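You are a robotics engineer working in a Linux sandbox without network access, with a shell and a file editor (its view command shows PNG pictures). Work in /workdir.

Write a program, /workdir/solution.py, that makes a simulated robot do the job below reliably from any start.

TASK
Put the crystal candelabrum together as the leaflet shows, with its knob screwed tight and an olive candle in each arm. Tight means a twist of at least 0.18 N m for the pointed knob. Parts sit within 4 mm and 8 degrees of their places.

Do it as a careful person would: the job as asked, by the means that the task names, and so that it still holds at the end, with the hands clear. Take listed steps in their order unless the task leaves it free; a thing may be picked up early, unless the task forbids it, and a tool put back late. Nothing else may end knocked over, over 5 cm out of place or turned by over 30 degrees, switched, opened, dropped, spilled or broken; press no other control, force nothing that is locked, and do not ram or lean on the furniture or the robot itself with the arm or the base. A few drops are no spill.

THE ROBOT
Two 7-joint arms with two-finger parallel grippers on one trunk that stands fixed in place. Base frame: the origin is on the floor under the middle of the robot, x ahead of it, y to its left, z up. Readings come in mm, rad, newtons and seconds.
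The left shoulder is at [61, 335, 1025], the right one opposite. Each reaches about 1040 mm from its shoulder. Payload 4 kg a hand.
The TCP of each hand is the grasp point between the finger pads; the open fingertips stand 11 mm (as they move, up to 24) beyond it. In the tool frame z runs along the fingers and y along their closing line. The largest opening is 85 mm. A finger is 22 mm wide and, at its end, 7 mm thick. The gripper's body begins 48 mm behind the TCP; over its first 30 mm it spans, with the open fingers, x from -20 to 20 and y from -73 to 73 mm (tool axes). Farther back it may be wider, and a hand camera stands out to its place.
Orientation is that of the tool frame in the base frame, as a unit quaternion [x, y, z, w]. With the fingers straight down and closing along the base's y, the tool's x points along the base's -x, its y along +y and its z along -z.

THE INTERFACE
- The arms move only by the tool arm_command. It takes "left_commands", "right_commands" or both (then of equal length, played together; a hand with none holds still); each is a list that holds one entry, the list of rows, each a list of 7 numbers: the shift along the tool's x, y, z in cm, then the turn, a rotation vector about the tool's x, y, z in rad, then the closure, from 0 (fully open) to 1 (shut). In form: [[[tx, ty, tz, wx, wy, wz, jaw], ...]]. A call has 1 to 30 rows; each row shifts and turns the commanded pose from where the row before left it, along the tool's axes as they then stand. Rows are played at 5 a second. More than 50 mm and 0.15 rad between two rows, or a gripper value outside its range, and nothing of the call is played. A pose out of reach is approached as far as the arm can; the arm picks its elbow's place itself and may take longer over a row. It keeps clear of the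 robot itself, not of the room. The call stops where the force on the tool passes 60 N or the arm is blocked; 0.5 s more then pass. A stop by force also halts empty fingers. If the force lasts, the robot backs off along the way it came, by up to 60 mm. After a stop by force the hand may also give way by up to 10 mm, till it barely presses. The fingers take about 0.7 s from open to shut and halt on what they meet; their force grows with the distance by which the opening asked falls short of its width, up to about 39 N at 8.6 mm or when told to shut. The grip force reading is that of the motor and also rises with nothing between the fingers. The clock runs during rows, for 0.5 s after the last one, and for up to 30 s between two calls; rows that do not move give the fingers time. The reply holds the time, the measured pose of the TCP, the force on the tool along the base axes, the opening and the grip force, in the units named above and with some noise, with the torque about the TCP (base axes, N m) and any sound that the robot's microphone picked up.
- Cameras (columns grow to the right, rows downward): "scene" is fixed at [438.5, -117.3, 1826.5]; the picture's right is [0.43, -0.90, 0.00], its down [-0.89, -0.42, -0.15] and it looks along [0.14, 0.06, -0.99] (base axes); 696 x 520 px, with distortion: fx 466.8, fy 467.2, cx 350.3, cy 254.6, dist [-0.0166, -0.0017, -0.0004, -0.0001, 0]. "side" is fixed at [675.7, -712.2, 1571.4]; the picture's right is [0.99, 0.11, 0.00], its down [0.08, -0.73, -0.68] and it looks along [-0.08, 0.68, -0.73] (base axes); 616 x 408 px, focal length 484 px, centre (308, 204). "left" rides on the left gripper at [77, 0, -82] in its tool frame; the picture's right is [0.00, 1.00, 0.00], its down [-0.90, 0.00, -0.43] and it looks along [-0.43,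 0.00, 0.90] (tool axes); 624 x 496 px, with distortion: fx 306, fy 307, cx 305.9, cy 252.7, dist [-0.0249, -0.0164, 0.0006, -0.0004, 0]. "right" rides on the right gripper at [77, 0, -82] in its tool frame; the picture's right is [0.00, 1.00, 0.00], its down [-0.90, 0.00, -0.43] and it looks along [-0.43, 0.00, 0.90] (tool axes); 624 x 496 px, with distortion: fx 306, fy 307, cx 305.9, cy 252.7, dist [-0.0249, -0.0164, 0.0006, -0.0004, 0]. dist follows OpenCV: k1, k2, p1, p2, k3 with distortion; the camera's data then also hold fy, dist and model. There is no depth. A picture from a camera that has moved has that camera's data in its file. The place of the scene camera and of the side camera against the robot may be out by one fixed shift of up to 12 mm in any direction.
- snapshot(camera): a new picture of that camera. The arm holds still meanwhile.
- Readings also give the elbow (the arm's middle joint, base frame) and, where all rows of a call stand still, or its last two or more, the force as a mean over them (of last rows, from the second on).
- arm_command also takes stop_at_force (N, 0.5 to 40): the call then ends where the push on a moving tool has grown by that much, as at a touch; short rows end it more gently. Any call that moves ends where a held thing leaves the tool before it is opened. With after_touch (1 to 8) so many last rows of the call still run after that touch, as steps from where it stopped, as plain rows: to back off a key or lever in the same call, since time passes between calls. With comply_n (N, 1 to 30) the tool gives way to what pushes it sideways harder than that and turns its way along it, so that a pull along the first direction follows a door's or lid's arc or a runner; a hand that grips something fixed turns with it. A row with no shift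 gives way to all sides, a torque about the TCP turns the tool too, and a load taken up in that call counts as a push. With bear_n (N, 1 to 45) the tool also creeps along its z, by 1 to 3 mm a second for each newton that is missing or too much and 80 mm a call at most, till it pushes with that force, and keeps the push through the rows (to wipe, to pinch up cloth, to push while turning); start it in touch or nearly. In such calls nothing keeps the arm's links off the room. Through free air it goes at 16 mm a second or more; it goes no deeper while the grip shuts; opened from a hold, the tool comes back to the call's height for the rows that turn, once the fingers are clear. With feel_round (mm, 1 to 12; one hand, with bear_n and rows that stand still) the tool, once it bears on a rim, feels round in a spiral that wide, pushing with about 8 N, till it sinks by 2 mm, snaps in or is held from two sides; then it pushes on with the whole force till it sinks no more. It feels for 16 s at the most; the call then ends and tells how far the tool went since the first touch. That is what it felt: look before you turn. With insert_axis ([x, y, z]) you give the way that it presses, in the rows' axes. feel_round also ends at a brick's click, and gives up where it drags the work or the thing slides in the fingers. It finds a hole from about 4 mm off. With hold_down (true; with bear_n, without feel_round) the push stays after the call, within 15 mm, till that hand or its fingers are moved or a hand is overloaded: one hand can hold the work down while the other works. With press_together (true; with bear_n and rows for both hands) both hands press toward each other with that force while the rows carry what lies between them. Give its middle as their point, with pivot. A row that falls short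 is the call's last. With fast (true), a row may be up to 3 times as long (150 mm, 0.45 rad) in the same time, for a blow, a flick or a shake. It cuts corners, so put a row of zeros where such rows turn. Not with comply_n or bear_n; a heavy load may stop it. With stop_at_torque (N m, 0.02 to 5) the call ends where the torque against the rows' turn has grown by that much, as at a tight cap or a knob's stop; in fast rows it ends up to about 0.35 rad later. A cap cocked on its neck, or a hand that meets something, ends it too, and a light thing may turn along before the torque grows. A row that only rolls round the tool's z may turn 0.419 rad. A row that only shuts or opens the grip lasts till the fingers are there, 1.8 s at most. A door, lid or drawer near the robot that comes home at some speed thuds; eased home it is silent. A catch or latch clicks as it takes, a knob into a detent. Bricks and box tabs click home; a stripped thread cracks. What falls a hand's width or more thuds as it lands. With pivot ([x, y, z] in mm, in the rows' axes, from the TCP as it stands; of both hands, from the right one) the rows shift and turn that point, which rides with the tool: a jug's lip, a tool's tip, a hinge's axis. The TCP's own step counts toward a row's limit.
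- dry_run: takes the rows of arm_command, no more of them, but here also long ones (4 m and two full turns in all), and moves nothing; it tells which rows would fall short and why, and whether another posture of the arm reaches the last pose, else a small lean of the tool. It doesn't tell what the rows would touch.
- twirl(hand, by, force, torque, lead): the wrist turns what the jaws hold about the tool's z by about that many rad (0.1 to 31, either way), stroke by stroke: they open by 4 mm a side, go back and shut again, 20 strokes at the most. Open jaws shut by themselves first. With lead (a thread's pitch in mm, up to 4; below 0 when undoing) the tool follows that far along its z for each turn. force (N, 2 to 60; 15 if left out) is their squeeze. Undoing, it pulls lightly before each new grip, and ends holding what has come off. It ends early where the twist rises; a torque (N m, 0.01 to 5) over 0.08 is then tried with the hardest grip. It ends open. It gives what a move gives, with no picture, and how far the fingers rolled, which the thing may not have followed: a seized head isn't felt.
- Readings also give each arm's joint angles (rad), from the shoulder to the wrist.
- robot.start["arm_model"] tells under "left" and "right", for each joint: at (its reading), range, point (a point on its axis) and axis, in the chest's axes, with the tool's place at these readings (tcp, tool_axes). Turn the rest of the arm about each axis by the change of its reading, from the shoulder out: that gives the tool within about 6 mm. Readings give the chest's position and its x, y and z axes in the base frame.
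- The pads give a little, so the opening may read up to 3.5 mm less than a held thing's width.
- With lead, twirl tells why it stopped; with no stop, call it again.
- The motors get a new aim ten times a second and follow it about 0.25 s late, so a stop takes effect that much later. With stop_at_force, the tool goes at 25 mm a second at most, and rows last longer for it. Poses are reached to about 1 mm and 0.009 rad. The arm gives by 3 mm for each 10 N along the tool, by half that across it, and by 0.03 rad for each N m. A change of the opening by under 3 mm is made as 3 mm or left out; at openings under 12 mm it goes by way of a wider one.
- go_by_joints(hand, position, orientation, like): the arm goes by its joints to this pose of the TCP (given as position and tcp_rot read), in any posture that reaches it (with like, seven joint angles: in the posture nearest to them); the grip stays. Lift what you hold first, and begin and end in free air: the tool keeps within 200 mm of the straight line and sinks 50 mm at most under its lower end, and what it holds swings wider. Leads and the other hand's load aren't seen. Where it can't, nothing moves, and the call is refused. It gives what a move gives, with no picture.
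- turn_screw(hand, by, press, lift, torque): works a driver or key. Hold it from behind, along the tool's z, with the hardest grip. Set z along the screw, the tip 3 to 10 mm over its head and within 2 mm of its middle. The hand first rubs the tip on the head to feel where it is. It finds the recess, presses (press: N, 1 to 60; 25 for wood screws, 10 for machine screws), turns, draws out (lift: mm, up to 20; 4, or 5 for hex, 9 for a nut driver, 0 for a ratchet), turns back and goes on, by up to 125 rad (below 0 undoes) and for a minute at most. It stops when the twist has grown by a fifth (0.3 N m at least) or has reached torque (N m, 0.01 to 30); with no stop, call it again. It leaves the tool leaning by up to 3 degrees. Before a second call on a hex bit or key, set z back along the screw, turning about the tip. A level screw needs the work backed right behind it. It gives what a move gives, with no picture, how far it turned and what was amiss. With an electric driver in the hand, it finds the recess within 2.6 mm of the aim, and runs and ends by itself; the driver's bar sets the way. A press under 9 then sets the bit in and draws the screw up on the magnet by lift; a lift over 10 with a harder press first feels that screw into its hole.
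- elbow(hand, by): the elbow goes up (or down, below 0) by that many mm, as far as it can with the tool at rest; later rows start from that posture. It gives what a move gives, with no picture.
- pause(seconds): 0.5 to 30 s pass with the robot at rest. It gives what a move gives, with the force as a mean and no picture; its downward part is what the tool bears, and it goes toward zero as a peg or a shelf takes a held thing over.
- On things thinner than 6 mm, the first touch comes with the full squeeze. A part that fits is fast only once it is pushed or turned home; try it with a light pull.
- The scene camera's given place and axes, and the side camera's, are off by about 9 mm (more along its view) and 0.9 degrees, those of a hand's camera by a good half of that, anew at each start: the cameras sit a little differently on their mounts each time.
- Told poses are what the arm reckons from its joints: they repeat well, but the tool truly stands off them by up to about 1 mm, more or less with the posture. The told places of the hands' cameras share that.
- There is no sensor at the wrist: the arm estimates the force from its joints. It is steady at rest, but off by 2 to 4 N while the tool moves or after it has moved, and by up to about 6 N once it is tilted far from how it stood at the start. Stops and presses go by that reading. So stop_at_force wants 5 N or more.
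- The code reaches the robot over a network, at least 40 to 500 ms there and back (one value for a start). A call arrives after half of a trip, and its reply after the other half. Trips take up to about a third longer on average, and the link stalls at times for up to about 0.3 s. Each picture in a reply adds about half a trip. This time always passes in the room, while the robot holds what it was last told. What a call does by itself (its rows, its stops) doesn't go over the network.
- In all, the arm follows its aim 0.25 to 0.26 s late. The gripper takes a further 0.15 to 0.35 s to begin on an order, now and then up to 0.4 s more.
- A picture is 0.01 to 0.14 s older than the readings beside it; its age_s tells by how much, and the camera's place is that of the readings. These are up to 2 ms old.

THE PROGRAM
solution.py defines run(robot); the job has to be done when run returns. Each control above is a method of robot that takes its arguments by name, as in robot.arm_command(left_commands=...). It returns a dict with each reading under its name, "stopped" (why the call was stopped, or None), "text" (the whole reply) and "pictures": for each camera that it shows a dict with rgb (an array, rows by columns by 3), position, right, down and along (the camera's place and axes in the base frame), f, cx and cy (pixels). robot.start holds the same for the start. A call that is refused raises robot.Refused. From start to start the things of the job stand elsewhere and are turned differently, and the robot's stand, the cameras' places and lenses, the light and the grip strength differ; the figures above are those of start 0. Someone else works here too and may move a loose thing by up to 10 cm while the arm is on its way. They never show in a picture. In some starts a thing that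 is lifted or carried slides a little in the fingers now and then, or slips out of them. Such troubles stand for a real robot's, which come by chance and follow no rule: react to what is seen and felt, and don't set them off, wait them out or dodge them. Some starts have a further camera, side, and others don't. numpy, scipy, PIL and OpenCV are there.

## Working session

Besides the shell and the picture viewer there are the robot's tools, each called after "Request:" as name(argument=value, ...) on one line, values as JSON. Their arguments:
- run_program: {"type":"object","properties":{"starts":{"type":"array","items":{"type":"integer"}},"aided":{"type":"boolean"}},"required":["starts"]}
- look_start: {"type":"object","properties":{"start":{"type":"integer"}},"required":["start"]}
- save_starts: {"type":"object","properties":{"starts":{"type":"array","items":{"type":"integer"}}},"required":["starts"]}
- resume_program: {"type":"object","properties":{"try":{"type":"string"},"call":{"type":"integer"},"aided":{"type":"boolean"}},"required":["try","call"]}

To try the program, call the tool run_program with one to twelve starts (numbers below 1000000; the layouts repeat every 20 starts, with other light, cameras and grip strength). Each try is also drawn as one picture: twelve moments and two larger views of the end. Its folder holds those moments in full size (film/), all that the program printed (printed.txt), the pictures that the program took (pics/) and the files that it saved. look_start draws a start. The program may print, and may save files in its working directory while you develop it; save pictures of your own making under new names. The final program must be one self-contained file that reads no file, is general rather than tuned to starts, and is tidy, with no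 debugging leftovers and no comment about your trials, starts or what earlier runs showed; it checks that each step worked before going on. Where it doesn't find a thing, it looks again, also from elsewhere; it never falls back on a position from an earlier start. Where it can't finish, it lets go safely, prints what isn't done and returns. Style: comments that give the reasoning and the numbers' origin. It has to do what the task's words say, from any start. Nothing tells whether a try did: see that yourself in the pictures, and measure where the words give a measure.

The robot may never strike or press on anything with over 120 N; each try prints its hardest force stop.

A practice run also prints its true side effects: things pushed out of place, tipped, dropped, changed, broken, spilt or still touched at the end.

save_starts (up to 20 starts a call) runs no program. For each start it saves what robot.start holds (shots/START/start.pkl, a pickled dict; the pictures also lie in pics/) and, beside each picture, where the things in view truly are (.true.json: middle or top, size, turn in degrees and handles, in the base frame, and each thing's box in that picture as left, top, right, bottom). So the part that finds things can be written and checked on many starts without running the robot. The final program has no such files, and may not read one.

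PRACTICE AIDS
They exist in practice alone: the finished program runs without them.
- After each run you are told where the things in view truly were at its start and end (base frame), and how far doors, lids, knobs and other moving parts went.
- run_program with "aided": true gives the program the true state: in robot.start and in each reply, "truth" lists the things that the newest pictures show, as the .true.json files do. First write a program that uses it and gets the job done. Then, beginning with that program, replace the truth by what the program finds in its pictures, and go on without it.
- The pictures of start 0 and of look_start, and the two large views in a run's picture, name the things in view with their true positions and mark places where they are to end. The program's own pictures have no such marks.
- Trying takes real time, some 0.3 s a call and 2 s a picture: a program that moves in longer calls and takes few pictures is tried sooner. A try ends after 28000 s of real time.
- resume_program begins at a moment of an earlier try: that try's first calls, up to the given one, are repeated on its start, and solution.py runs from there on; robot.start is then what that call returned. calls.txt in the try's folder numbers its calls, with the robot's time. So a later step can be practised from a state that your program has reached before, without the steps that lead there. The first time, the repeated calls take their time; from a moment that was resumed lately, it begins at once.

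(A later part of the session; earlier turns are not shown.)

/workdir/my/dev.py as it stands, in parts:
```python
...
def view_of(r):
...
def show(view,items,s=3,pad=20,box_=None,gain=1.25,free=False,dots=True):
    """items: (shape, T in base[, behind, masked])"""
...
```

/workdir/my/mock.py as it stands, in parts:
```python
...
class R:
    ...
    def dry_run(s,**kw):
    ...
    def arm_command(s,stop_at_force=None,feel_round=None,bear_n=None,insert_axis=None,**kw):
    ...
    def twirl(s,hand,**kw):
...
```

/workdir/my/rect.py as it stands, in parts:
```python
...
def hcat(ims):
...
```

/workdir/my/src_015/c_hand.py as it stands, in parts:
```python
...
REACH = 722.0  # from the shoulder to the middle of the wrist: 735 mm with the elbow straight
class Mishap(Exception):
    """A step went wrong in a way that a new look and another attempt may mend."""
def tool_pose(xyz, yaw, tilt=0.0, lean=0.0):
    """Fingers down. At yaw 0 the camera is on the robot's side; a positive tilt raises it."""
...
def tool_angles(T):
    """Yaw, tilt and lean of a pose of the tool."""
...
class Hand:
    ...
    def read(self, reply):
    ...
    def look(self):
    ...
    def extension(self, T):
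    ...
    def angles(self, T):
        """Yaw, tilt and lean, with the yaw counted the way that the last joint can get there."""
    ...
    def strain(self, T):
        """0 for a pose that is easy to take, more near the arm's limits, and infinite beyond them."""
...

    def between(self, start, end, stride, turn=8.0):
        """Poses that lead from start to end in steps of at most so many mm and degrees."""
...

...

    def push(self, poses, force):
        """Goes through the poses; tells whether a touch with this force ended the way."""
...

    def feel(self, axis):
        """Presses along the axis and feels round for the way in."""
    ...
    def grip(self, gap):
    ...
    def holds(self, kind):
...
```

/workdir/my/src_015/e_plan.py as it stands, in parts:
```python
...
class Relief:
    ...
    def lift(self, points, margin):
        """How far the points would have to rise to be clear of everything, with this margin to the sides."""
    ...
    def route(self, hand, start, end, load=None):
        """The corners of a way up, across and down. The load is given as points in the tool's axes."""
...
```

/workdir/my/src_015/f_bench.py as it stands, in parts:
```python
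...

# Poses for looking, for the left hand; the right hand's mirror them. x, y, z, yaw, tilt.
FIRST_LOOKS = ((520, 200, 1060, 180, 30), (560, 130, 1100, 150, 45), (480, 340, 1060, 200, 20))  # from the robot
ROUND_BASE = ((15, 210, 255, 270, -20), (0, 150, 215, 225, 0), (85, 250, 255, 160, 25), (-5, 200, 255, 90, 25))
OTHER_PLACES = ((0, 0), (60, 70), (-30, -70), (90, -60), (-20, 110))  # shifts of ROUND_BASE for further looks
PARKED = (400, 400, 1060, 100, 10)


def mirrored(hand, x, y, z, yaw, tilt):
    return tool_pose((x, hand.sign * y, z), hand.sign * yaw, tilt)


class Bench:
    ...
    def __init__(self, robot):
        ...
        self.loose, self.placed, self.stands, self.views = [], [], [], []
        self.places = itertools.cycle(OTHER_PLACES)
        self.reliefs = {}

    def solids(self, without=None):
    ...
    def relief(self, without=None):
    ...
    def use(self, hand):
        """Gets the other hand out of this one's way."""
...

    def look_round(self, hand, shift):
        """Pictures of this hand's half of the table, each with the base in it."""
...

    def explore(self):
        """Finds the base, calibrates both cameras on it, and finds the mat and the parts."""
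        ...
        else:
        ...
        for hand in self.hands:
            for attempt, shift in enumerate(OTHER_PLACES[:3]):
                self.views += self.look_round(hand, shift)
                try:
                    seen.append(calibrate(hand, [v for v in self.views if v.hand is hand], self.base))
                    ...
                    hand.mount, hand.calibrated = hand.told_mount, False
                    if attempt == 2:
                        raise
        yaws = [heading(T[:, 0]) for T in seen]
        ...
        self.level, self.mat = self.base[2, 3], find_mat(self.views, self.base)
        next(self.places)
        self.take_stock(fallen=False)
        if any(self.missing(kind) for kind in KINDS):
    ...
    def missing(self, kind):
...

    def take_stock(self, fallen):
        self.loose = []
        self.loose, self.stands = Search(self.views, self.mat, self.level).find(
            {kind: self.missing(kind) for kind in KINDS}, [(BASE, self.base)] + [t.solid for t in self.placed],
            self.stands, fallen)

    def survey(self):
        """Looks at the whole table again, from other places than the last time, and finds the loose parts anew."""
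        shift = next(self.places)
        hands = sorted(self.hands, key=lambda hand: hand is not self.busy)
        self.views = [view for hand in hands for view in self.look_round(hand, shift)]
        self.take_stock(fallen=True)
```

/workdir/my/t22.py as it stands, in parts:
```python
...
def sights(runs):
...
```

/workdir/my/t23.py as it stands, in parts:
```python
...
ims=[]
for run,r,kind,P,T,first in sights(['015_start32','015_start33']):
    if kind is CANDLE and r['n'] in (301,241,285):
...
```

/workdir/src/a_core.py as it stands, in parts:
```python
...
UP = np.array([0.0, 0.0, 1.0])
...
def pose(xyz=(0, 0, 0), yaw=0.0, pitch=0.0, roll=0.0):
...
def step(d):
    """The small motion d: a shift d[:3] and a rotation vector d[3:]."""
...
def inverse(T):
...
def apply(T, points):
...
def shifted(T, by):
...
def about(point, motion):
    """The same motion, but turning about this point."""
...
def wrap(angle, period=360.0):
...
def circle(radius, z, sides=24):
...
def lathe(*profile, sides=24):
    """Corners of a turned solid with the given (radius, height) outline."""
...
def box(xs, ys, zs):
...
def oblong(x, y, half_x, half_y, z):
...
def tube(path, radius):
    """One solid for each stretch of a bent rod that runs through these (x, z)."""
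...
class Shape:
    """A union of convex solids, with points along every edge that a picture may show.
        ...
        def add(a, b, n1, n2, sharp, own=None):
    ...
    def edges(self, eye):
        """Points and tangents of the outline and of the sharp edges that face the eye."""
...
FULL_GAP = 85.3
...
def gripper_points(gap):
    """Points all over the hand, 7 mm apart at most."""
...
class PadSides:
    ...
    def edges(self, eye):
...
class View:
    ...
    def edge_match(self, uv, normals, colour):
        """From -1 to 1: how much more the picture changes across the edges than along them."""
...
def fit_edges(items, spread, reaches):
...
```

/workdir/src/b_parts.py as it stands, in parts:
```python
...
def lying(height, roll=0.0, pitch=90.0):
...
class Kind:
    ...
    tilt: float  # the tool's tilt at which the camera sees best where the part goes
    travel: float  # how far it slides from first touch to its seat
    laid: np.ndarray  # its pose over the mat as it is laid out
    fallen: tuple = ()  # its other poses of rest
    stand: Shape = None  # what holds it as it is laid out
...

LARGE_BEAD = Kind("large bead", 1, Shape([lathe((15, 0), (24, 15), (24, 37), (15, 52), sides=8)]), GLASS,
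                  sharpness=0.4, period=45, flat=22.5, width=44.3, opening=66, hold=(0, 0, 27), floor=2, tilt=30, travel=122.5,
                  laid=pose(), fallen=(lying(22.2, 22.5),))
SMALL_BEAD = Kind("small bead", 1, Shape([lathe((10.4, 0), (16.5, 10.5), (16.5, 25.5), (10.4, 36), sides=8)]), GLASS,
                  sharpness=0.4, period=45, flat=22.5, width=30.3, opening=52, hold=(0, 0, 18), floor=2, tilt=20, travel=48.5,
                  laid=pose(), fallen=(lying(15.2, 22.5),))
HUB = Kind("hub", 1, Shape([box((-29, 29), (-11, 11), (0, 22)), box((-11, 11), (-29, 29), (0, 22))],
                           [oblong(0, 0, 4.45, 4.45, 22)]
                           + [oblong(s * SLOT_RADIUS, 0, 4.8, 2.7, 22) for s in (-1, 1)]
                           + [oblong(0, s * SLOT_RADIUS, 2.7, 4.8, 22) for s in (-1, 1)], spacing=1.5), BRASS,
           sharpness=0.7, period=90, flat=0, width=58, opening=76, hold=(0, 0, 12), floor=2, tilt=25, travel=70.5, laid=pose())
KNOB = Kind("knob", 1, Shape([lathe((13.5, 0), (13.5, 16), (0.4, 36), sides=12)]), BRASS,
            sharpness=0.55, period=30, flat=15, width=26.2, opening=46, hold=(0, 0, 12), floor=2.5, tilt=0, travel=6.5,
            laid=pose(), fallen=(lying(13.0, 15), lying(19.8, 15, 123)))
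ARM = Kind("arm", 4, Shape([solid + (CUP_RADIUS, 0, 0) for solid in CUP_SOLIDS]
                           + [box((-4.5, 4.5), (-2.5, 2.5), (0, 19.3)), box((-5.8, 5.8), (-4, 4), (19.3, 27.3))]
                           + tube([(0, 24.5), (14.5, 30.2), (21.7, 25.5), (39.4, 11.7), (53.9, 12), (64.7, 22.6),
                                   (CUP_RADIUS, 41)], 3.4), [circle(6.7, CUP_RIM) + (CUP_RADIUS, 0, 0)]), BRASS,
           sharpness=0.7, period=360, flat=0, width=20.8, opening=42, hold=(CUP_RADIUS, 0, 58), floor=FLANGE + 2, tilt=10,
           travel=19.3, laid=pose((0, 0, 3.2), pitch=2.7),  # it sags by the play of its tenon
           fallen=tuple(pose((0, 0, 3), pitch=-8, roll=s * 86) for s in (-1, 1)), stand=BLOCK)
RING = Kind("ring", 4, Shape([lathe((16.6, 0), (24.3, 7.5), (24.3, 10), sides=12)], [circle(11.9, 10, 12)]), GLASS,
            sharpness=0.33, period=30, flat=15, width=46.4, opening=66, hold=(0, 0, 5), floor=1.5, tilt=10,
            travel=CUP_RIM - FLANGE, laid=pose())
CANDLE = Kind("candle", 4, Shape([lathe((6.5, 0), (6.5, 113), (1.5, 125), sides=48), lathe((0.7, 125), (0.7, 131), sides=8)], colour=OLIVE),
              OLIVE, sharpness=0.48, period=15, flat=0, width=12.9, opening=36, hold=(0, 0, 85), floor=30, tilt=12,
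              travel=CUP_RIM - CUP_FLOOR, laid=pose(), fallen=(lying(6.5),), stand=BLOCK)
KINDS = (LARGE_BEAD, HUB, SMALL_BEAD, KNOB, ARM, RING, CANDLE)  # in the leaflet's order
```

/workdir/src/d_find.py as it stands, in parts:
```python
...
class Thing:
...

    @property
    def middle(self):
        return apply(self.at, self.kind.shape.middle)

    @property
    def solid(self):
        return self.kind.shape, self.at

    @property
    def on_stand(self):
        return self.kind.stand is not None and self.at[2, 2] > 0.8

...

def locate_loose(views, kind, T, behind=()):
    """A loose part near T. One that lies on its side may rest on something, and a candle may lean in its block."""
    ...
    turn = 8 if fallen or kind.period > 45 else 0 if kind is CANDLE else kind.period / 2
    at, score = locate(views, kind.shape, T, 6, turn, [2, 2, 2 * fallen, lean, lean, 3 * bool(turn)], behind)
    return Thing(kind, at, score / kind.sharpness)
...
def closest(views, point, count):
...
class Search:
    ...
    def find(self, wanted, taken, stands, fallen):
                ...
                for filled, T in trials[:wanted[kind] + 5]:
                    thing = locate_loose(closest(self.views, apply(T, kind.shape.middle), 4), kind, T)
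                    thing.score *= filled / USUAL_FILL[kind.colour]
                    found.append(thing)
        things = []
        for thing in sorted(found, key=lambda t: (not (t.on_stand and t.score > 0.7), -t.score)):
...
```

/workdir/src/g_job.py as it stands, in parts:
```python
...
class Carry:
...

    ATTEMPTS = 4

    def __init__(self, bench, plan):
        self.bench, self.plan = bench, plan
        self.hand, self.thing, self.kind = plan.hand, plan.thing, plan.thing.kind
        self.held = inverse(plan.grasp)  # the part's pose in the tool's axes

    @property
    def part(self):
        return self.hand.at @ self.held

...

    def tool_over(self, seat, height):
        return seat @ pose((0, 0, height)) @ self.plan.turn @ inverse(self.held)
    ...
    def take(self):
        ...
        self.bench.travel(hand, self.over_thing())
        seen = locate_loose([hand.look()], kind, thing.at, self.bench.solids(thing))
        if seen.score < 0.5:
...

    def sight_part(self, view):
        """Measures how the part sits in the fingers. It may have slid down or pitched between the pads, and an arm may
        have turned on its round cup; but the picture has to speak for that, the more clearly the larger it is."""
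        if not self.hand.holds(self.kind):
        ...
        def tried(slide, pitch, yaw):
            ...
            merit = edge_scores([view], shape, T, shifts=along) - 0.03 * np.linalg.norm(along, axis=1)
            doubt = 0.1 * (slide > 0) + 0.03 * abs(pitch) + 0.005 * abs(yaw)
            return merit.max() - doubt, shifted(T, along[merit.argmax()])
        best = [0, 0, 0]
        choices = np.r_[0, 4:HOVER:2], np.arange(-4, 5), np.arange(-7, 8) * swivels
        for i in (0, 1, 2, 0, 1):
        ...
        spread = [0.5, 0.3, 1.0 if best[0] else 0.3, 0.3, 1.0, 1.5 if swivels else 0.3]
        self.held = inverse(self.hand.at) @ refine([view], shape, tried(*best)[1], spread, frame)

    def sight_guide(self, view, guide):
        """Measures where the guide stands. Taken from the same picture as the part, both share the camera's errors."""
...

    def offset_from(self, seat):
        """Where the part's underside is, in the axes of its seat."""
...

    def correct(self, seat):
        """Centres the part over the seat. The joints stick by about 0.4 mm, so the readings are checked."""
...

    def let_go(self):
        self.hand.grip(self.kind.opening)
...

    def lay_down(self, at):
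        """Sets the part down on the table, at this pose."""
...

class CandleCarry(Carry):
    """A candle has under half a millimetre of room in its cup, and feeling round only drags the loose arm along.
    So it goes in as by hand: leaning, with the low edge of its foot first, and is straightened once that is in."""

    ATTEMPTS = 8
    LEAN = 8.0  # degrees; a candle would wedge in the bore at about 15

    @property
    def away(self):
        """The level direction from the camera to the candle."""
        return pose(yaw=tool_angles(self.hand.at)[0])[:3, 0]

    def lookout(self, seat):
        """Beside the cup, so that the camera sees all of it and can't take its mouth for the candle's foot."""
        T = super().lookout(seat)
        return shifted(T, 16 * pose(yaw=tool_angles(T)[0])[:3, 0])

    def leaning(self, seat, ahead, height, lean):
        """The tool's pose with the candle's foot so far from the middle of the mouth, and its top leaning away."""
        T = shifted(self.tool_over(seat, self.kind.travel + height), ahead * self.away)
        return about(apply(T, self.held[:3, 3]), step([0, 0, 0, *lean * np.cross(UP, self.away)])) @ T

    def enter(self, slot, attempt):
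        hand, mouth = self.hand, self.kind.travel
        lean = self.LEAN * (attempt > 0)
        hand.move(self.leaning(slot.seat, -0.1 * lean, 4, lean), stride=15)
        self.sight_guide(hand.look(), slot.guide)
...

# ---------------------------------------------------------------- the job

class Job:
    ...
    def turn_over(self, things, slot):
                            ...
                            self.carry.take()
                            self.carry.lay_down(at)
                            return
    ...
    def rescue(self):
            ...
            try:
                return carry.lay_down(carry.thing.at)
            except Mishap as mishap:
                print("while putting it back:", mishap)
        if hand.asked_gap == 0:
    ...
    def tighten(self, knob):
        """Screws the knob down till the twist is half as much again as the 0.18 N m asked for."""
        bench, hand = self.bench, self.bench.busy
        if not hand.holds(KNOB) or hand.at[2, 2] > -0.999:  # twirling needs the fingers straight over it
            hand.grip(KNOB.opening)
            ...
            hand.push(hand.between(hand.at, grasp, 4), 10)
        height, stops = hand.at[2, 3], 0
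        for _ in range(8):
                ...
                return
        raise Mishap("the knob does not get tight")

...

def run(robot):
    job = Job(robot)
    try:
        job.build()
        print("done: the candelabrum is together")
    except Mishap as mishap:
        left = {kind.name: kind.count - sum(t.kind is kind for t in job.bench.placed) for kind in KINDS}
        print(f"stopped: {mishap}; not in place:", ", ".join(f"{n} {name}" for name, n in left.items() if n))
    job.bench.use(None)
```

View /tmp/v.png

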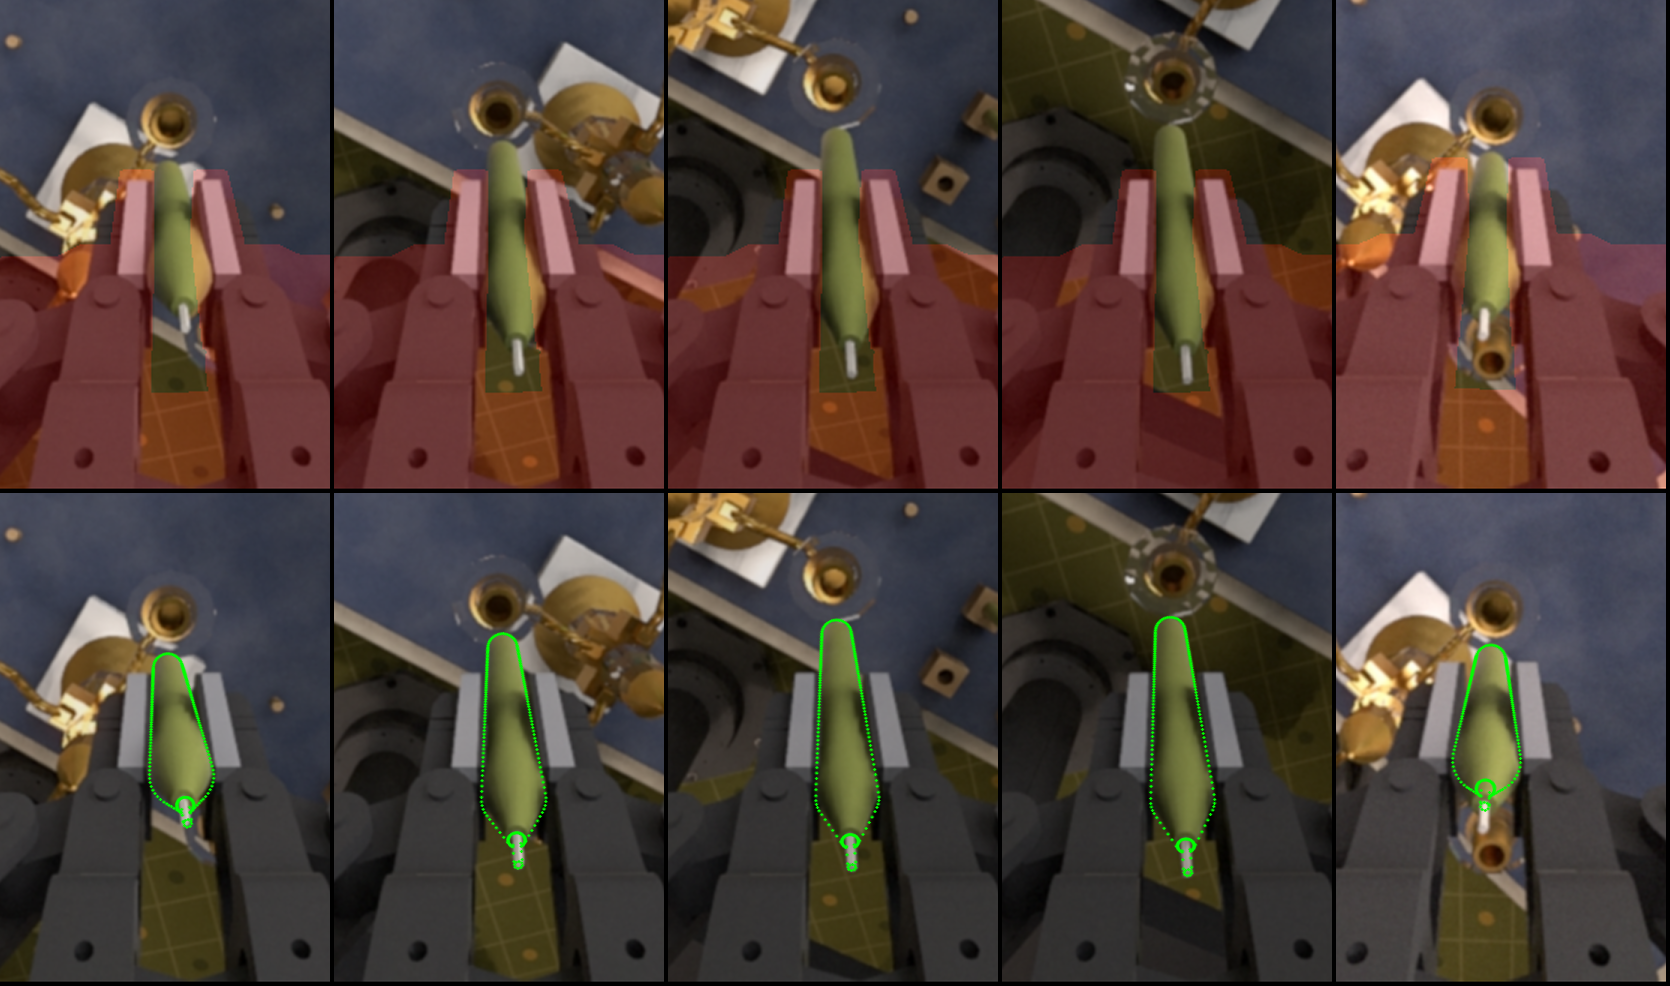

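```bash
cd /workdir; cat > my/t24.py <<'EOF'
from t22 import *
from scipy.optimize import minimize
S=[(view_of(r),P,T) for run,r,kind,P,T,first in sights(['015_start32','015_start33']) if kind is CANDLE and first]
def sh(r1,h1,h2,r2,r0=6.5): return Shape([lathe((r0,0),(r1,h1),(r2,h2),sides=48),lathe((0.7,h2),(0.7,h2+6),sides=8)])
def fit1(v,s,P):
    frame=pose(apply(P,CANDLE.hold),tool_angles(v.tool)[0]); best=None
    for z0 in (0,4):
      for p0 in (0,-2):
        mv=lambda x: frame@step(x+np.array([0,0,z0,0,p0,0]))@inverse(frame)@P
        x=fit_edges([(v,s,lambda x:inverse(v.camera)@mv(x),(),False)],[1,.3,5,.3,2,0],(8,5,4,3,2,2)); Q=mv(x)
        _,uv,n,w=v.edges(s,inverse(v.camera)@Q,(),False); sc=v.edge_match(uv,n,None)@w/w.sum()
        if best is None or sc>best[0]: best=sc,Q,x+np.array([0,0,z0,0,p0,0])
    return best
for a in [(6.5,113,125,1.5),(6.5,110,125,1.5),(6.5,107,125,1.5),(6.5,104,125,1.5),(6.5,107,125,2),(6.5,107,123,2),(6.3,107,125,1.5,6.3),(6.1,110,125,1.5,6.5)]:
    s=sh(*a); R=[fit1(v,s,P) for v,P,T in S]; print(a,np.mean([r[0] for r in R]).round(3),[r[2][[0,2,4]].round(1).tolist() for r in R])
s=sh(6.5,107,125,1.5)
ims=[show(v,[(s,fit1(v,s,P)[1],(),False)],s=3.2,box_=(260,240,355,440)) for v,P,T in S]
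cv2.imwrite('/tmp/v.png',hcat(ims))
EOF
python3 my/t24.py
```

```text
(6.5, 113, 125, 1.5) 0.529 [[-1.9, 4.3, -1.4], [-0.9, 3.8, -0.2], [-0.4, 1.1, -1.8], [-0.7, 1.0, -1.0], [1.4, 1.6, -0.6]]
(6.5, 110, 125, 1.5) 0.532 [[-1.4, 5.5, -0.9], [-1.3, 3.2, -0.6], [-3.3, 7.4, -2.7], [-0.7, 2.5, -0.7], [-3.0, 12.4, -2.3]]
(6.5, 107, 125, 1.5) 0.509 [[-1.8, 6.4, -1.0], [-0.8, 2.2, -0.4], [-1.2, 2.5, -2.2], [-0.9, 1.2, -1.1], [-3.3, 13.1, -2.5]]
(6.5, 104, 125, 1.5) 0.53 [[-2.3, 5.3, -1.6], [0.1, 0.7, -0.0], [-0.3, 1.0, -1.7], [-0.4, 0.6, -0.9], [-1.3, 8.5, -1.7]]
(6.5, 107, 125, 2) 0.536 [[-1.8, 4.9, -1.2], [-1.4, 1.2, -1.0], [-2.0, 4.5, -2.4], [-0.6, 1.3, -0.9], [0.9, 3.9, -0.7]]
(6.5, 107, 123, 2) 0.547 [[-1.9, 6.9, -1.1], [-0.8, 4.7, 0.0], [-1.6, 5.6, -1.9], [-0.9, 3.7, -0.7], [1.0, 5.4, -0.5]]
(6.3, 107, 125, 1.5, 6.3) 0.537 [[0.1, 3.7, -1.6], [-0.0, 0.8, 0.1], [-0.6, 1.3, -1.7], [-0.6, 0.6, -0.7], [-2.1, 10.3, -1.9]]
(6.1, 110, 125, 1.5, 6.5) 0.518 [[-1.2, 5.7, -1.2], [-0.6, 1.9, -0.3], [-1.3, 2.7, -2.2], [-1.0, 3.0, -0.9], [-1.0, 7.6, -1.6]]
```

View /tmp/v.png

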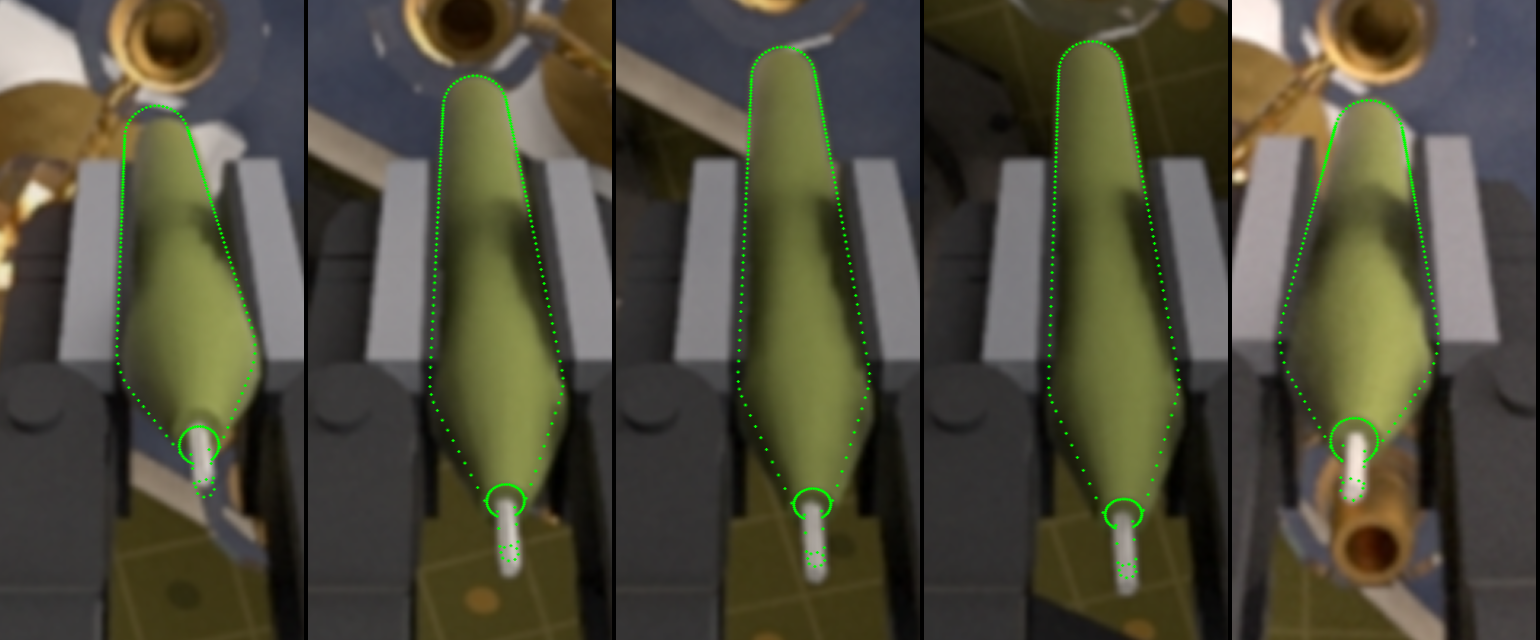

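```bash
cd /workdir; python3 - <<'EOF'
def edit(p,*pairs):
    s=open(p).read()
    for a,b in pairs:
        if isinstance(a,tuple):
            i=s.index(a[0]); j=s.index(a[1],i) if a[1] else len(s); s=s[:i]+b+s[j:]
        else:
            assert s.count(a)==1,(p,a,s.count(a)); s=s.replace(a,b)
    open(p,'w').write(s)

edit('src/b_parts.py',
 ("    travel: float  # how far it slides from first touch to its seat\n","    travel: float  # how far it slides from first touch to its seat\n    room: float  # by how much it may be off to the side and still go in\n"),
 (("LARGE_BEAD = Kind(",None),'''LARGE_BEAD = Kind(
    "large bead", 1, Shape([lathe((15, 0), (24, 15), (24, 37), (15, 52), sides=8)]), GLASS, sharpness=0.4,
    period=45, flat=22.5, width=44.3, opening=66, hold=(0, 0, 27), floor=2, tilt=30, travel=122.5, room=2,
    laid=pose(), fallen=(lying(22.2, 22.5),))
SMALL_BEAD = Kind(
    "small bead", 1, Shape([lathe((10.4, 0), (16.5, 10.5), (16.5, 25.5), (10.4, 36), sides=8)]), GLASS, sharpness=0.4,
    period=45, flat=22.5, width=30.3, opening=52, hold=(0, 0, 18), floor=2, tilt=20, travel=48.5, room=2,
    laid=pose(), fallen=(lying(15.2, 22.5),))
HUB = Kind(
    "hub", 1, Shape([box((-29, 29), (-11, 11), (0, 22)), box((-11, 11), (-29, 29), (0, 22))],
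                    [oblong(0, 0, 4.45, 4.45, 22)] + [oblong(s * SLOT_RADIUS, 0, 4.8, 2.7, 22) for s in (-1, 1)]
                    + [oblong(0, s * SLOT_RADIUS, 2.7, 4.8, 22) for s in (-1, 1)], spacing=1.5), BRASS, sharpness=0.7,
    period=90, flat=0, width=58, opening=76, hold=(0, 0, 12), floor=2, tilt=25, travel=70.5, room=1.5, laid=pose())
KNOB = Kind(
    "knob", 1, Shape([lathe((13.5, 0), (13.5, 16), (0.4, 36), sides=12)]), BRASS, sharpness=0.55,
    period=30, flat=15, width=26.2, opening=46, hold=(0, 0, 12), floor=2.5, tilt=0, travel=6.5, room=1,
    laid=pose(), fallen=(lying(13.0, 15), lying(19.8, 15, 123)))
ARM = Kind(
    "arm", 4, Shape([solid + (CUP_RADIUS, 0, 0) for solid in CUP_SOLIDS]
                    + [box((-4.5, 4.5), (-2.5, 2.5), (0, 19.3)), box((-5.8, 5.8), (-4, 4), (19.3, 27.3))]
                    + tube([(0, 24.5), (14.5, 30.2), (21.7, 25.5), (39.4, 11.7), (53.9, 12), (64.7, 22.6),
                            (CUP_RADIUS, 41)], 3.4), [circle(6.7, CUP_RIM) + (CUP_RADIUS, 0, 0)]), BRASS, sharpness=0.7,
    period=360, flat=0, width=20.8, opening=42, hold=(CUP_RADIUS, 0, 58), floor=FLANGE + 2, tilt=10,
    travel=19.3, room=1, laid=pose((0, 0, 3.2), pitch=2.7),  # it sags by the play of its tenon
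    fallen=tuple(pose((0, 0, 3), pitch=-8, roll=s * 86) for s in (-1, 1)), stand=BLOCK)
RING = Kind(
    "ring", 4, Shape([lathe((16.6, 0), (24.3, 7.5), (24.3, 10), sides=12)], [circle(11.9, 10, 12)]), GLASS,
    sharpness=0.33, period=30, flat=15, width=47.2, opening=66, hold=(0, 0, 5), floor=1.5, tilt=10,
    travel=CUP_RIM - FLANGE, room=1.5, laid=pose())
CANDLE = Kind(
    "candle", 4, Shape([lathe((6.5, 0), (6.5, 108), (1.8, 125), sides=48), lathe((0.7, 125), (0.7, 131), sides=8)],
                       colour=OLIVE), OLIVE, sharpness=0.4,
    period=15, flat=0, width=12.9, opening=36, hold=(0, 0, 85), floor=30, tilt=12, travel=CUP_RIM - CUP_FLOOR, room=1,
    laid=pose(), fallen=(lying(6.5),), stand=BLOCK)
KINDS = (LARGE_BEAD, HUB, SMALL_BEAD, KNOB, ARM, RING, CANDLE)  # in the leaflet's order
'''))

edit('src/c_hand.py',
 (("    def between(","    def push("),'''    def eased(self, T):
        """The pose, leaning toward the shoulder as far as it takes to keep the wrist within reach."""
        axis = np.cross(UP, self.shoulder - T[:3, 3])
        nudge = about(T[:3, 3], step([0, 0, 0, *0.5 * axis / np.linalg.norm(axis)]))
        for _ in range(30):
            if self.extension(T) < REACH + 4:
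                break
            T = nudge @ T
        return T

    def between(self, start, end, stride, turn=8.0):
        """Poses that lead from start to end in steps of about so many mm and degrees."""
        a, b = (np.r_[T[:3, 3], self.angles(T)] for T in (start, end))
        if abs(wrap(b[3] - a[3])) < 10:  # a small correction never goes the long way round
            b[3] = a[3] + wrap(b[3] - a[3])
        count = int(np.ceil(max(np.linalg.norm(b[:3] - a[:3]) / stride, np.linalg.norm(b[3:] - a[3:]) / turn, 1)))
        return [self.eased(tool_pose(q[:3], *q[3:])) for q in np.linspace(a, b, count + 1)[1:]]

    def rows(self, poses, longest=1.0):
        """Rows from the measured pose through these poses. A row may be 50 mm and 0.15 rad long."""
        rows, closure = [], float(np.clip(1 - self.asked_gap / FULL_GAP, 0, 1))
        for change in (inverse(a) @ b for a, b in zip([self.at] + poses, poses)):
            shift, turn = change[:3, 3], Rotation.from_matrix(change[:3, :3]).as_rotvec()
            count = 1 + int(max(np.linalg.norm(shift) / 49, np.linalg.norm(turn) / 0.148) / longest)
            for k in range(count):
                turned_shift = Rotation.from_rotvec(-turn * k / count).apply(shift)
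                rows.append([*(np.r_[turned_shift / 10, turn] / count).tolist(), closure])
        return rows

    def play(self, poses, **options):
        """Goes through the poses; returns why the robot stopped on the way, if it did."""
        rows = self.rows(poses)
        for i in range(0, len(rows), 30):
            stopped = self.read(self.robot.arm_command(**{f"{self.side}_commands": [rows[i:i + 30]]}, **options))
            if stopped:
                return stopped
        return None

    def move(self, *corners, stride=45.0):
        """Goes through free air by way of these poses. A row of rest at each keeps the arm from cutting the corner."""
        for _ in range(2):
            poses = []
            for start, end in zip((self.at, *corners), corners):
                poses += self.between(start, end, stride)
                poses.append(poses[-1])
            stopped = self.play(poses + poses[-1:])
            error = inverse(poses[-1]) @ self.at
            distance = np.linalg.norm(error[:3, 3])
            if not stopped and distance < 5 and np.trace(error[:3, :3]) > 2.995:  # 4 degrees
                return
            if stopped or distance > 30:
                break
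            corners = corners[-1:]
        raise Mishap(stopped or f"the {self.side} hand fell short of its aim by {distance:.0f} mm")

    def can_pass(self, corners):
        poses = [T for a, b in zip((self.at, *corners), corners) for T in self.between(a, b, 200, 50)]
        rows = self.rows(poses, longest=np.inf)[:30]
        return "short" not in self.robot.dry_run(**{f"{self.side}_commands": [rows]})["text"]

'''))

edit('src/d_find.py',
 ("def locate_loose(views, kind, T, behind=()):","def locate_loose(views, kind, T, behind=(), within=6):"),
 ("locate(views, kind.shape, T, 6, turn,","locate(views, kind.shape, T, within, turn,"),
 ('''                    thing = locate_loose(closest(self.views, apply(T, kind.shape.middle), 4), kind, T)
                    thing.score *= filled / USUAL_FILL[kind.colour]
                    found.append(thing)
''','''                    views = closest(self.views, apply(T, kind.shape.middle), 4)
                    if len(views) > 1:  # one picture alone doesn't tell how far away a thing is
                        found.append(locate_loose(views, kind, T))
                        found[-1].score *= filled / USUAL_FILL[kind.colour]
'''))

edit('src/f_bench.py',
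 (("# Poses for looking,","def mirrored"),'''# Poses for looking, for the left hand; the right hand's mirror them. x, y, z, yaw, tilt.
FIRST_LOOKS = ((520, 200, 1060, 180, 30), (560, 130, 1100, 150, 45), (480, 340, 1060, 200, 20))  # from the robot
ROUND_BASE = ((15, 210, 255, 270, -20), (0, 150, 215, 225, 0), (85, 250, 255, 160, 25), (-5, 200, 255, 90, 25))
# From the middle of the mat's near edge. Together these show every spot of the hand's half three times or more.
OVER_MAT = ((-20, 110, 255, 170, 25), (-20, 300, 255, 185, 25), (150, 320, 245, 200, 10), (140, 150, 245, 165, 12))
VARIATIONS = ((0, 0, 0, 0, 0), (-25, 45, 15, 20, 0), (25, -35, -10, -20, 5), (-10, 15, 50, 0, -5))  # for further looks
PARKED = (400, 400, 1060, 100, 10)


'''),
 ("        self.places = itertools.cycle(OTHER_PLACES)\n","        self.variations = itertools.cycle(VARIATIONS)\n"),
 (("    def look_round(","    def explore("),'''    def look_from(self, hand, places, variation, origin):
        """Pictures from those of the places that the hand can get to."""
        self.use(hand)
        hand.asked_gap, views = FULL_GAP, []
        poses = [shifted(mirrored(hand, *np.add(place, variation)), origin) for place in places]
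        first, last, now = (hand.angles(T)[0] for T in (poses[0], poses[-1], hand.at))
        for T in poses[::1 if abs(first - now) < abs(last - now) else -1]:
            if self.mat is not None:
                T = shifted(T, UP * max(0, self.relief().lift(apply(T, gripper_points(FULL_GAP)), 22) + 12))
            if hand.strain(hand.eased(T)) < np.inf or hand.can_pass([T]):
                self.travel(hand, T)
                views.append(hand.look())
        return views

'''),
 ('''            for attempt, shift in enumerate(OTHER_PLACES[:3]):
                self.views += self.look_round(hand, shift)
''','''            for variation in VARIATIONS:
                self.views += self.look_from(hand, ROUND_BASE, variation, self.base[:3, 3])
'''),
 ("                    if attempt == 2:\n","                    if variation == VARIATIONS[-1]:\n"),
 ("        next(self.places)\n        self.take_stock","        self.take_stock"),
 (("    def take_stock(",None),'''    def take_stock(self, fallen):
        """Keeps the loose parts that still show where they were, and searches the mat for all others."""
        seen = [locate_loose(closest(self.views, t.middle, 4), t.kind, t.at, self.solids(t)) for t in self.loose]
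        self.loose = [thing for thing in seen if thing.score > 0.7]
        found, self.stands = Search(self.views, self.mat, self.level).find(
            {kind: self.missing(kind) for kind in KINDS},
            [(BASE, self.base)] + [t.solid for t in self.placed + self.loose], self.stands, fallen)
        self.loose += found

    def survey(self):
        """Looks at the whole mat again, from other places than the last time."""
        variation, origin = next(self.variations), (self.mat[:, 0].min(), self.base[1, 3], self.level)
        hands = sorted(self.hands, key=lambda hand: hand is not self.busy)
        self.views = [view for hand in hands for view in self.look_from(hand, OVER_MAT, variation, origin)]
        self.take_stock(fallen=True)
'''),
 ("            if hand.strain(hand.eased(T)) < np.inf or hand.can_pass([T]):\n                self.travel(hand, T)\n",
  "            way = [T] if self.mat is None else self.relief().route(hand, hand.at, T)\n            if hand.can_pass(way):\n                hand.move(*way)\n"))

edit('src/g_job.py',
 ("    ATTEMPTS = 4\n\n    def __init__","    ATTEMPTS = 8\n\n    def __init__"),
 ("  # the part's pose in the tool's axes\n\n    @property\n    def part","  # the part's pose in the tool's axes\n        self.taken_at = None  # the tool's pose as the fingers closed\n\n    @property\n    def part"),
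 (("        seen = locate_loose([hand.look()]","    def sight_part"),'''        view, others = hand.look(), self.bench.solids(thing)
        seen = locate_loose([view], kind, thing.at, others)
        if seen.score < 0.85:  # it may have been nudged, so that only some of its edges fit
            seen = max(seen, locate_loose([view], kind, thing.at, others, within=24), key=lambda t: t.score)
        pick = seen.at @ self.plan.grasp
        if seen.score < 0.55 or np.linalg.norm(seen.middle - thing.middle) > 8:
            self.bench.loose.remove(thing)
            raise Mishap(f"the {kind.name} is not where it was")
        thing.at = seen.at
        if hand.push(hand.between(hand.at, pick, 5), 15) and hand.at[2, 3] > pick[2, 3] + 3:
            raise Mishap(f"the fingers met something on their way to the {kind.name}")
        self.taken_at = hand.at
        hand.grip(0)
        if not hand.holds(kind):
            raise Mishap(f"the fingers closed to {hand.gap} mm, which is not the {kind.name}")
        # The pads centre the part between them and square it; along them it stays as it was seen.
        off = apply(inverse(self.taken_at) @ thing.at, kind.hold) - apply(self.held, kind.hold)
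        self.held = shifted(self.held, off * (1, 0, 1))
        self.bench.loose.remove(thing)
        hand.move(shifted(hand.at, 24 * UP), stride=8)  # gently off its pin or out of its block

'''),
 ('''        """Measures how the part sits in the fingers. It may have slid down or pitched between the pads, and an arm may
        have turned on its round cup; but the picture has to speak for that, the more clearly the larger it is."""''',
  '''        """Measures how the part sits in the fingers, and returns how well it shows there.

        It may have slid down or pitched between the pads, and an arm may have turned on its round cup; but the
        picture has to speak for that, the more clearly the larger it is."""'''),
 ("0.1 * (slide > 0)","0.1 * bool(slide)"),
 ("choices = np.r_[0, 4:HOVER:2], np","choices = np.r_[0, 4:HOVER:2, -self.slid * (self.slid > 3)], np"),
 ("tried(*best)[1], spread, frame)\n","tried(*best)[1], spread, frame)\n        return edge_scores([view], shape, self.part)[0]\n"),
 ("    def tool_over(self",'''    @property
    def slid(self):
        """How much lower the part is thought to hang than when it was taken."""
        return (self.hand.at @ inverse(self.plan.grasp) - self.part)[2, 3]

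    @property
    def away(self):
        """The level direction from the camera to the part."""
        return pose(yaw=tool_angles(self.hand.at)[0])[:3, 0]

    def tool_over(self'''),
 (("    def correct(self","    def let_go"),'''    def height_over(self, seat):
        return apply(inverse(seat), self.part[:3, 3])[2]

    def approach(self, T):
        """Comes down to this pose of the tool; tells whether it got there without a touch.

        The joints lag by about 0.5 mm. So it goes in steps, all the same way and each from the pose as read, and the
        last only shifts the tool, so that the part's underside is right even if the tool's turn is not quite."""
        hand = self.hand

        def error():
            return (T @ self.held - self.part)[:3, 3]

        for _ in range(2):
            for above in (8, 3, 0):
                aim = shifted(T, above * UP) if above else shifted(hand.at, error())
                if hand.push(hand.between(hand.at, aim, 4 if above < 8 else 6) + [aim], 10):
                    return False
            if np.linalg.norm(error()[:2]) < 0.45:
                break
        return True

    def lower(self, seat, force, end):
        """Slides the part down toward its seat till it touches; slowly where a touch is likely."""
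        mouth, height, poses = self.kind.travel, self.height_over(seat), [self.hand.at]
        while height > end:
            stride = 1.0 if height > mouth - 3 else 2.0 if height < 9 else 5.0
            height -= stride
            poses.append(shifted(poses[-1], -stride * seat[:3, 2]))
        return len(poses) > 1 and self.hand.push(poses[1:], force)

    def settle(self, seat):
        """Lowers the part as far as it goes. A stop half way in may be mere friction, and gets a firmer push."""
        for force in (6, 6, 10):
            touched = self.lower(seat, force, end=min(-5.0, self.height_over(seat) - 6))
            height = self.height_over(seat)
            if height < -9:
                raise Mishap(f"the {self.kind.name} met nothing at its place")
            if touched and not 2.5 < height < self.kind.travel - 3:
                return

    def is_in(self, seat):
        """Whether the part has stopped at its seat, or at least well inside even if it has not slid at all."""
        height = self.height_over(seat)
        return self.hand.holds(self.kind) and (height < 3 or height + self.slid < min(0.6 * self.kind.travel, 15))

    def lookout(self, seat):
        """Where the hand stops to look at the part and its place. Rings and candles stop beside their cup, as they
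        would hide its mouth."""
        T = self.tool_over(seat, self.kind.travel + HOVER)
        T = shifted(T, {RING: 32, CANDLE: 16}.get(self.kind, 0) * pose(yaw=tool_angles(T)[0])[:3, 0])
        points = np.vstack([gripper_points(self.kind.width), self.load])
        return shifted(T, UP * max(0, self.bench.relief().lift(apply(T, points), 2) + 15))

    def aim(self, seat, attempt):
        """Twice the seat itself. After that the sighting is evidently off, and the attempts go round it."""
        return seat if attempt < 2 else shifted(seat, 1.3 * self.kind.room * pose(yaw=137.5 * attempt)[:3, 0])

    def enter(self, slot, attempt):
        seat = self.aim(slot.seat, attempt)
        if self.approach(self.tool_over(seat, self.kind.travel + 3)):
            self.settle(seat)
            # Feeling round suits the firm stem only: it drags loose arms along, and twists rings in the fingers.
            if slot.guide.shape is BASE and self.height_over(seat) > 3 and (attempt or self.kind is KNOB):
                self.hand.feel(-seat[:3, 2])
                if self.height_over(seat) > 3:
                    self.settle(seat)

    def insert(self, slot):
        hand, kind, clearest = self.hand, self.kind, 0
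        self.bench.travel(hand, self.lookout(slot.seat), self.load)
        for attempt in range(self.ATTEMPTS):
            view = hand.look()
            clarity = self.sight_part(view)
            clearest = max(clarity, clearest)
            if clarity < 0.5 * clearest:
                raise Mishap(f"the {kind.name} has twisted in the fingers")
            self.sight_guide(view, slot.guide)
            self.enter(slot, attempt)
            if self.is_in(slot.seat):
                return
            early = self.height_over(slot.seat) - kind.travel
            if early > 2:  # it has touched too soon, so it hangs that much lower than it seemed to
                self.held = inverse(hand.at) @ shifted(self.part, -min(early, 15) * UP)
            hand.move(shifted(hand.at, (kind.travel + 8 - self.height_over(slot.seat)) * slot.seat[:3, 2]),
                      self.lookout(slot.seat), stride=10)
        raise Mishap(f"the {kind.name} does not go into its place")

'''),
 (("    def offset_from(self","    def height_over"),""),
 (("    def lay_down(","class CandleCarry"),'''    def lay_down(self, T):
        """Sets the part down on the table, with the tool at about this pose."""
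        self.bench.travel(self.hand, shifted(T, (30 + self.slid) * UP), self.load)
        self.hand.push(self.hand.between(self.hand.at, shifted(T, -4 * UP), 2), 6)
        self.thing.at = self.part
        self.bench.loose.append(self.thing)
        self.let_go()


'''),
 (("class CandleCarry","# ---------------------------------------------------------------- the job"),'''class CandleCarry(Carry):
    """A candle has under half a millimetre of room in its cup. Where it doesn't go straight in, it goes in as by hand:
    leaning, with the low edge of its foot first, and is straightened once that is in."""

    LEAN = 8.0  # degrees; a candle would wedge in the bore at about 15

    def leaning(self, seat, ahead, height, lean):
        """The tool's pose with the candle's foot so far from the middle of the mouth, and its top leaning away."""
        T = shifted(self.tool_over(seat, self.kind.travel + height), ahead * self.away)
        return about(apply(T, self.held[:3, 3]), step([0, 0, 0, *lean * np.cross(UP, self.away)])) @ T

    def enter(self, slot, attempt):
        seat, mouth, lean = self.aim(slot.seat, attempt - 1), self.kind.travel, self.LEAN
        if attempt % 4 == 0:
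            return super().enter(slot, attempt)
        if not self.approach(self.leaning(seat, -0.8, 3, lean)):
            return None
        self.lower(seat, 5, end=mouth - 5)
        touch = self.height_over(seat) - mouth
        self.hand.push([self.leaning(seat, *way) for way in (
            (0, touch - 1, lean), (1, touch - 2, lean), (1, touch - 2.5, lean), (0.7, touch - 3, 0.75 * lean),
            (0.4, touch - 3.5, 0.5 * lean), (0.2, touch - 4, 0.25 * lean), (0, touch - 4.5, 0))], 14)
        return self.settle(seat)


'''),
 ("self.carry.lay_down(at)","self.carry.lay_down(at @ inverse(self.carry.held))"),
 ("carry.lay_down(carry.thing.at)","carry.lay_down(carry.taken_at)"),
 (('        """Screws the knob down till',"        bench, hand = self.bench, self.bench.busy\n        if not hand.holds(KNOB)"),'''        """Screws the knob down till it turns no further under a twist well over the 0.18 N m asked for."""\n'''),
 (("        height, stops = hand.at[2, 3], 0",'        raise Mishap("the knob does not get tight")'),'''        for call in range(10):
            # The thread takes three calls. If there is still no end after five, the pads may be slipping at 0.3 N m.
            reply = self.robot.twirl(hand=hand.side, by=31, force=20, torque=0.3 if call < 5 else 0.22, lead=1.0)
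            if "torque asked" in (hand.read(reply) or "") and abs(reply["fingers rolled"]) < 0.3:
                knob.at = pose((*knob.at[:2, 3], bench.level + 146), tool_angles(hand.at)[0] + KNOB.flat)
                return
'''),
 ("            except Mishap as mishap:\n                print(f\"{kind.name}: {mishap}\")","            except (Mishap, self.robot.Refused) as mishap:\n                print(f\"{kind.name}: {mishap}\")"),
 (("def run(robot)",None),'''def run(robot):
    job = Job(robot)
    try:
        job.build()
        print("done: the candelabrum is together")
    except (Mishap, robot.Refused) as mishap:
        left = {kind.name: kind.count - sum(t.kind is kind for t in job.bench.placed) for kind in KINDS}
        print(f"stopped: {mishap}; not in place:", ", ".join(f"{n} {name}" for name, n in left.items() if n))
    try:
        job.bench.use(None)
    except (Mishap, robot.Refused) as mishap:
        print("while parking the hands:", mishap)
'''))
EOF
grep -n "offset_from\|correct(" src/*.py; grep -n "rolled" runs/008_start0/printed.txt | head -3; grep -rn "fingers rolled" my/*.py | head
```

```text
17:fingers rolled: 14.486
21:fingers rolled: 15.708
25:fingers rolled: 8.098
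```

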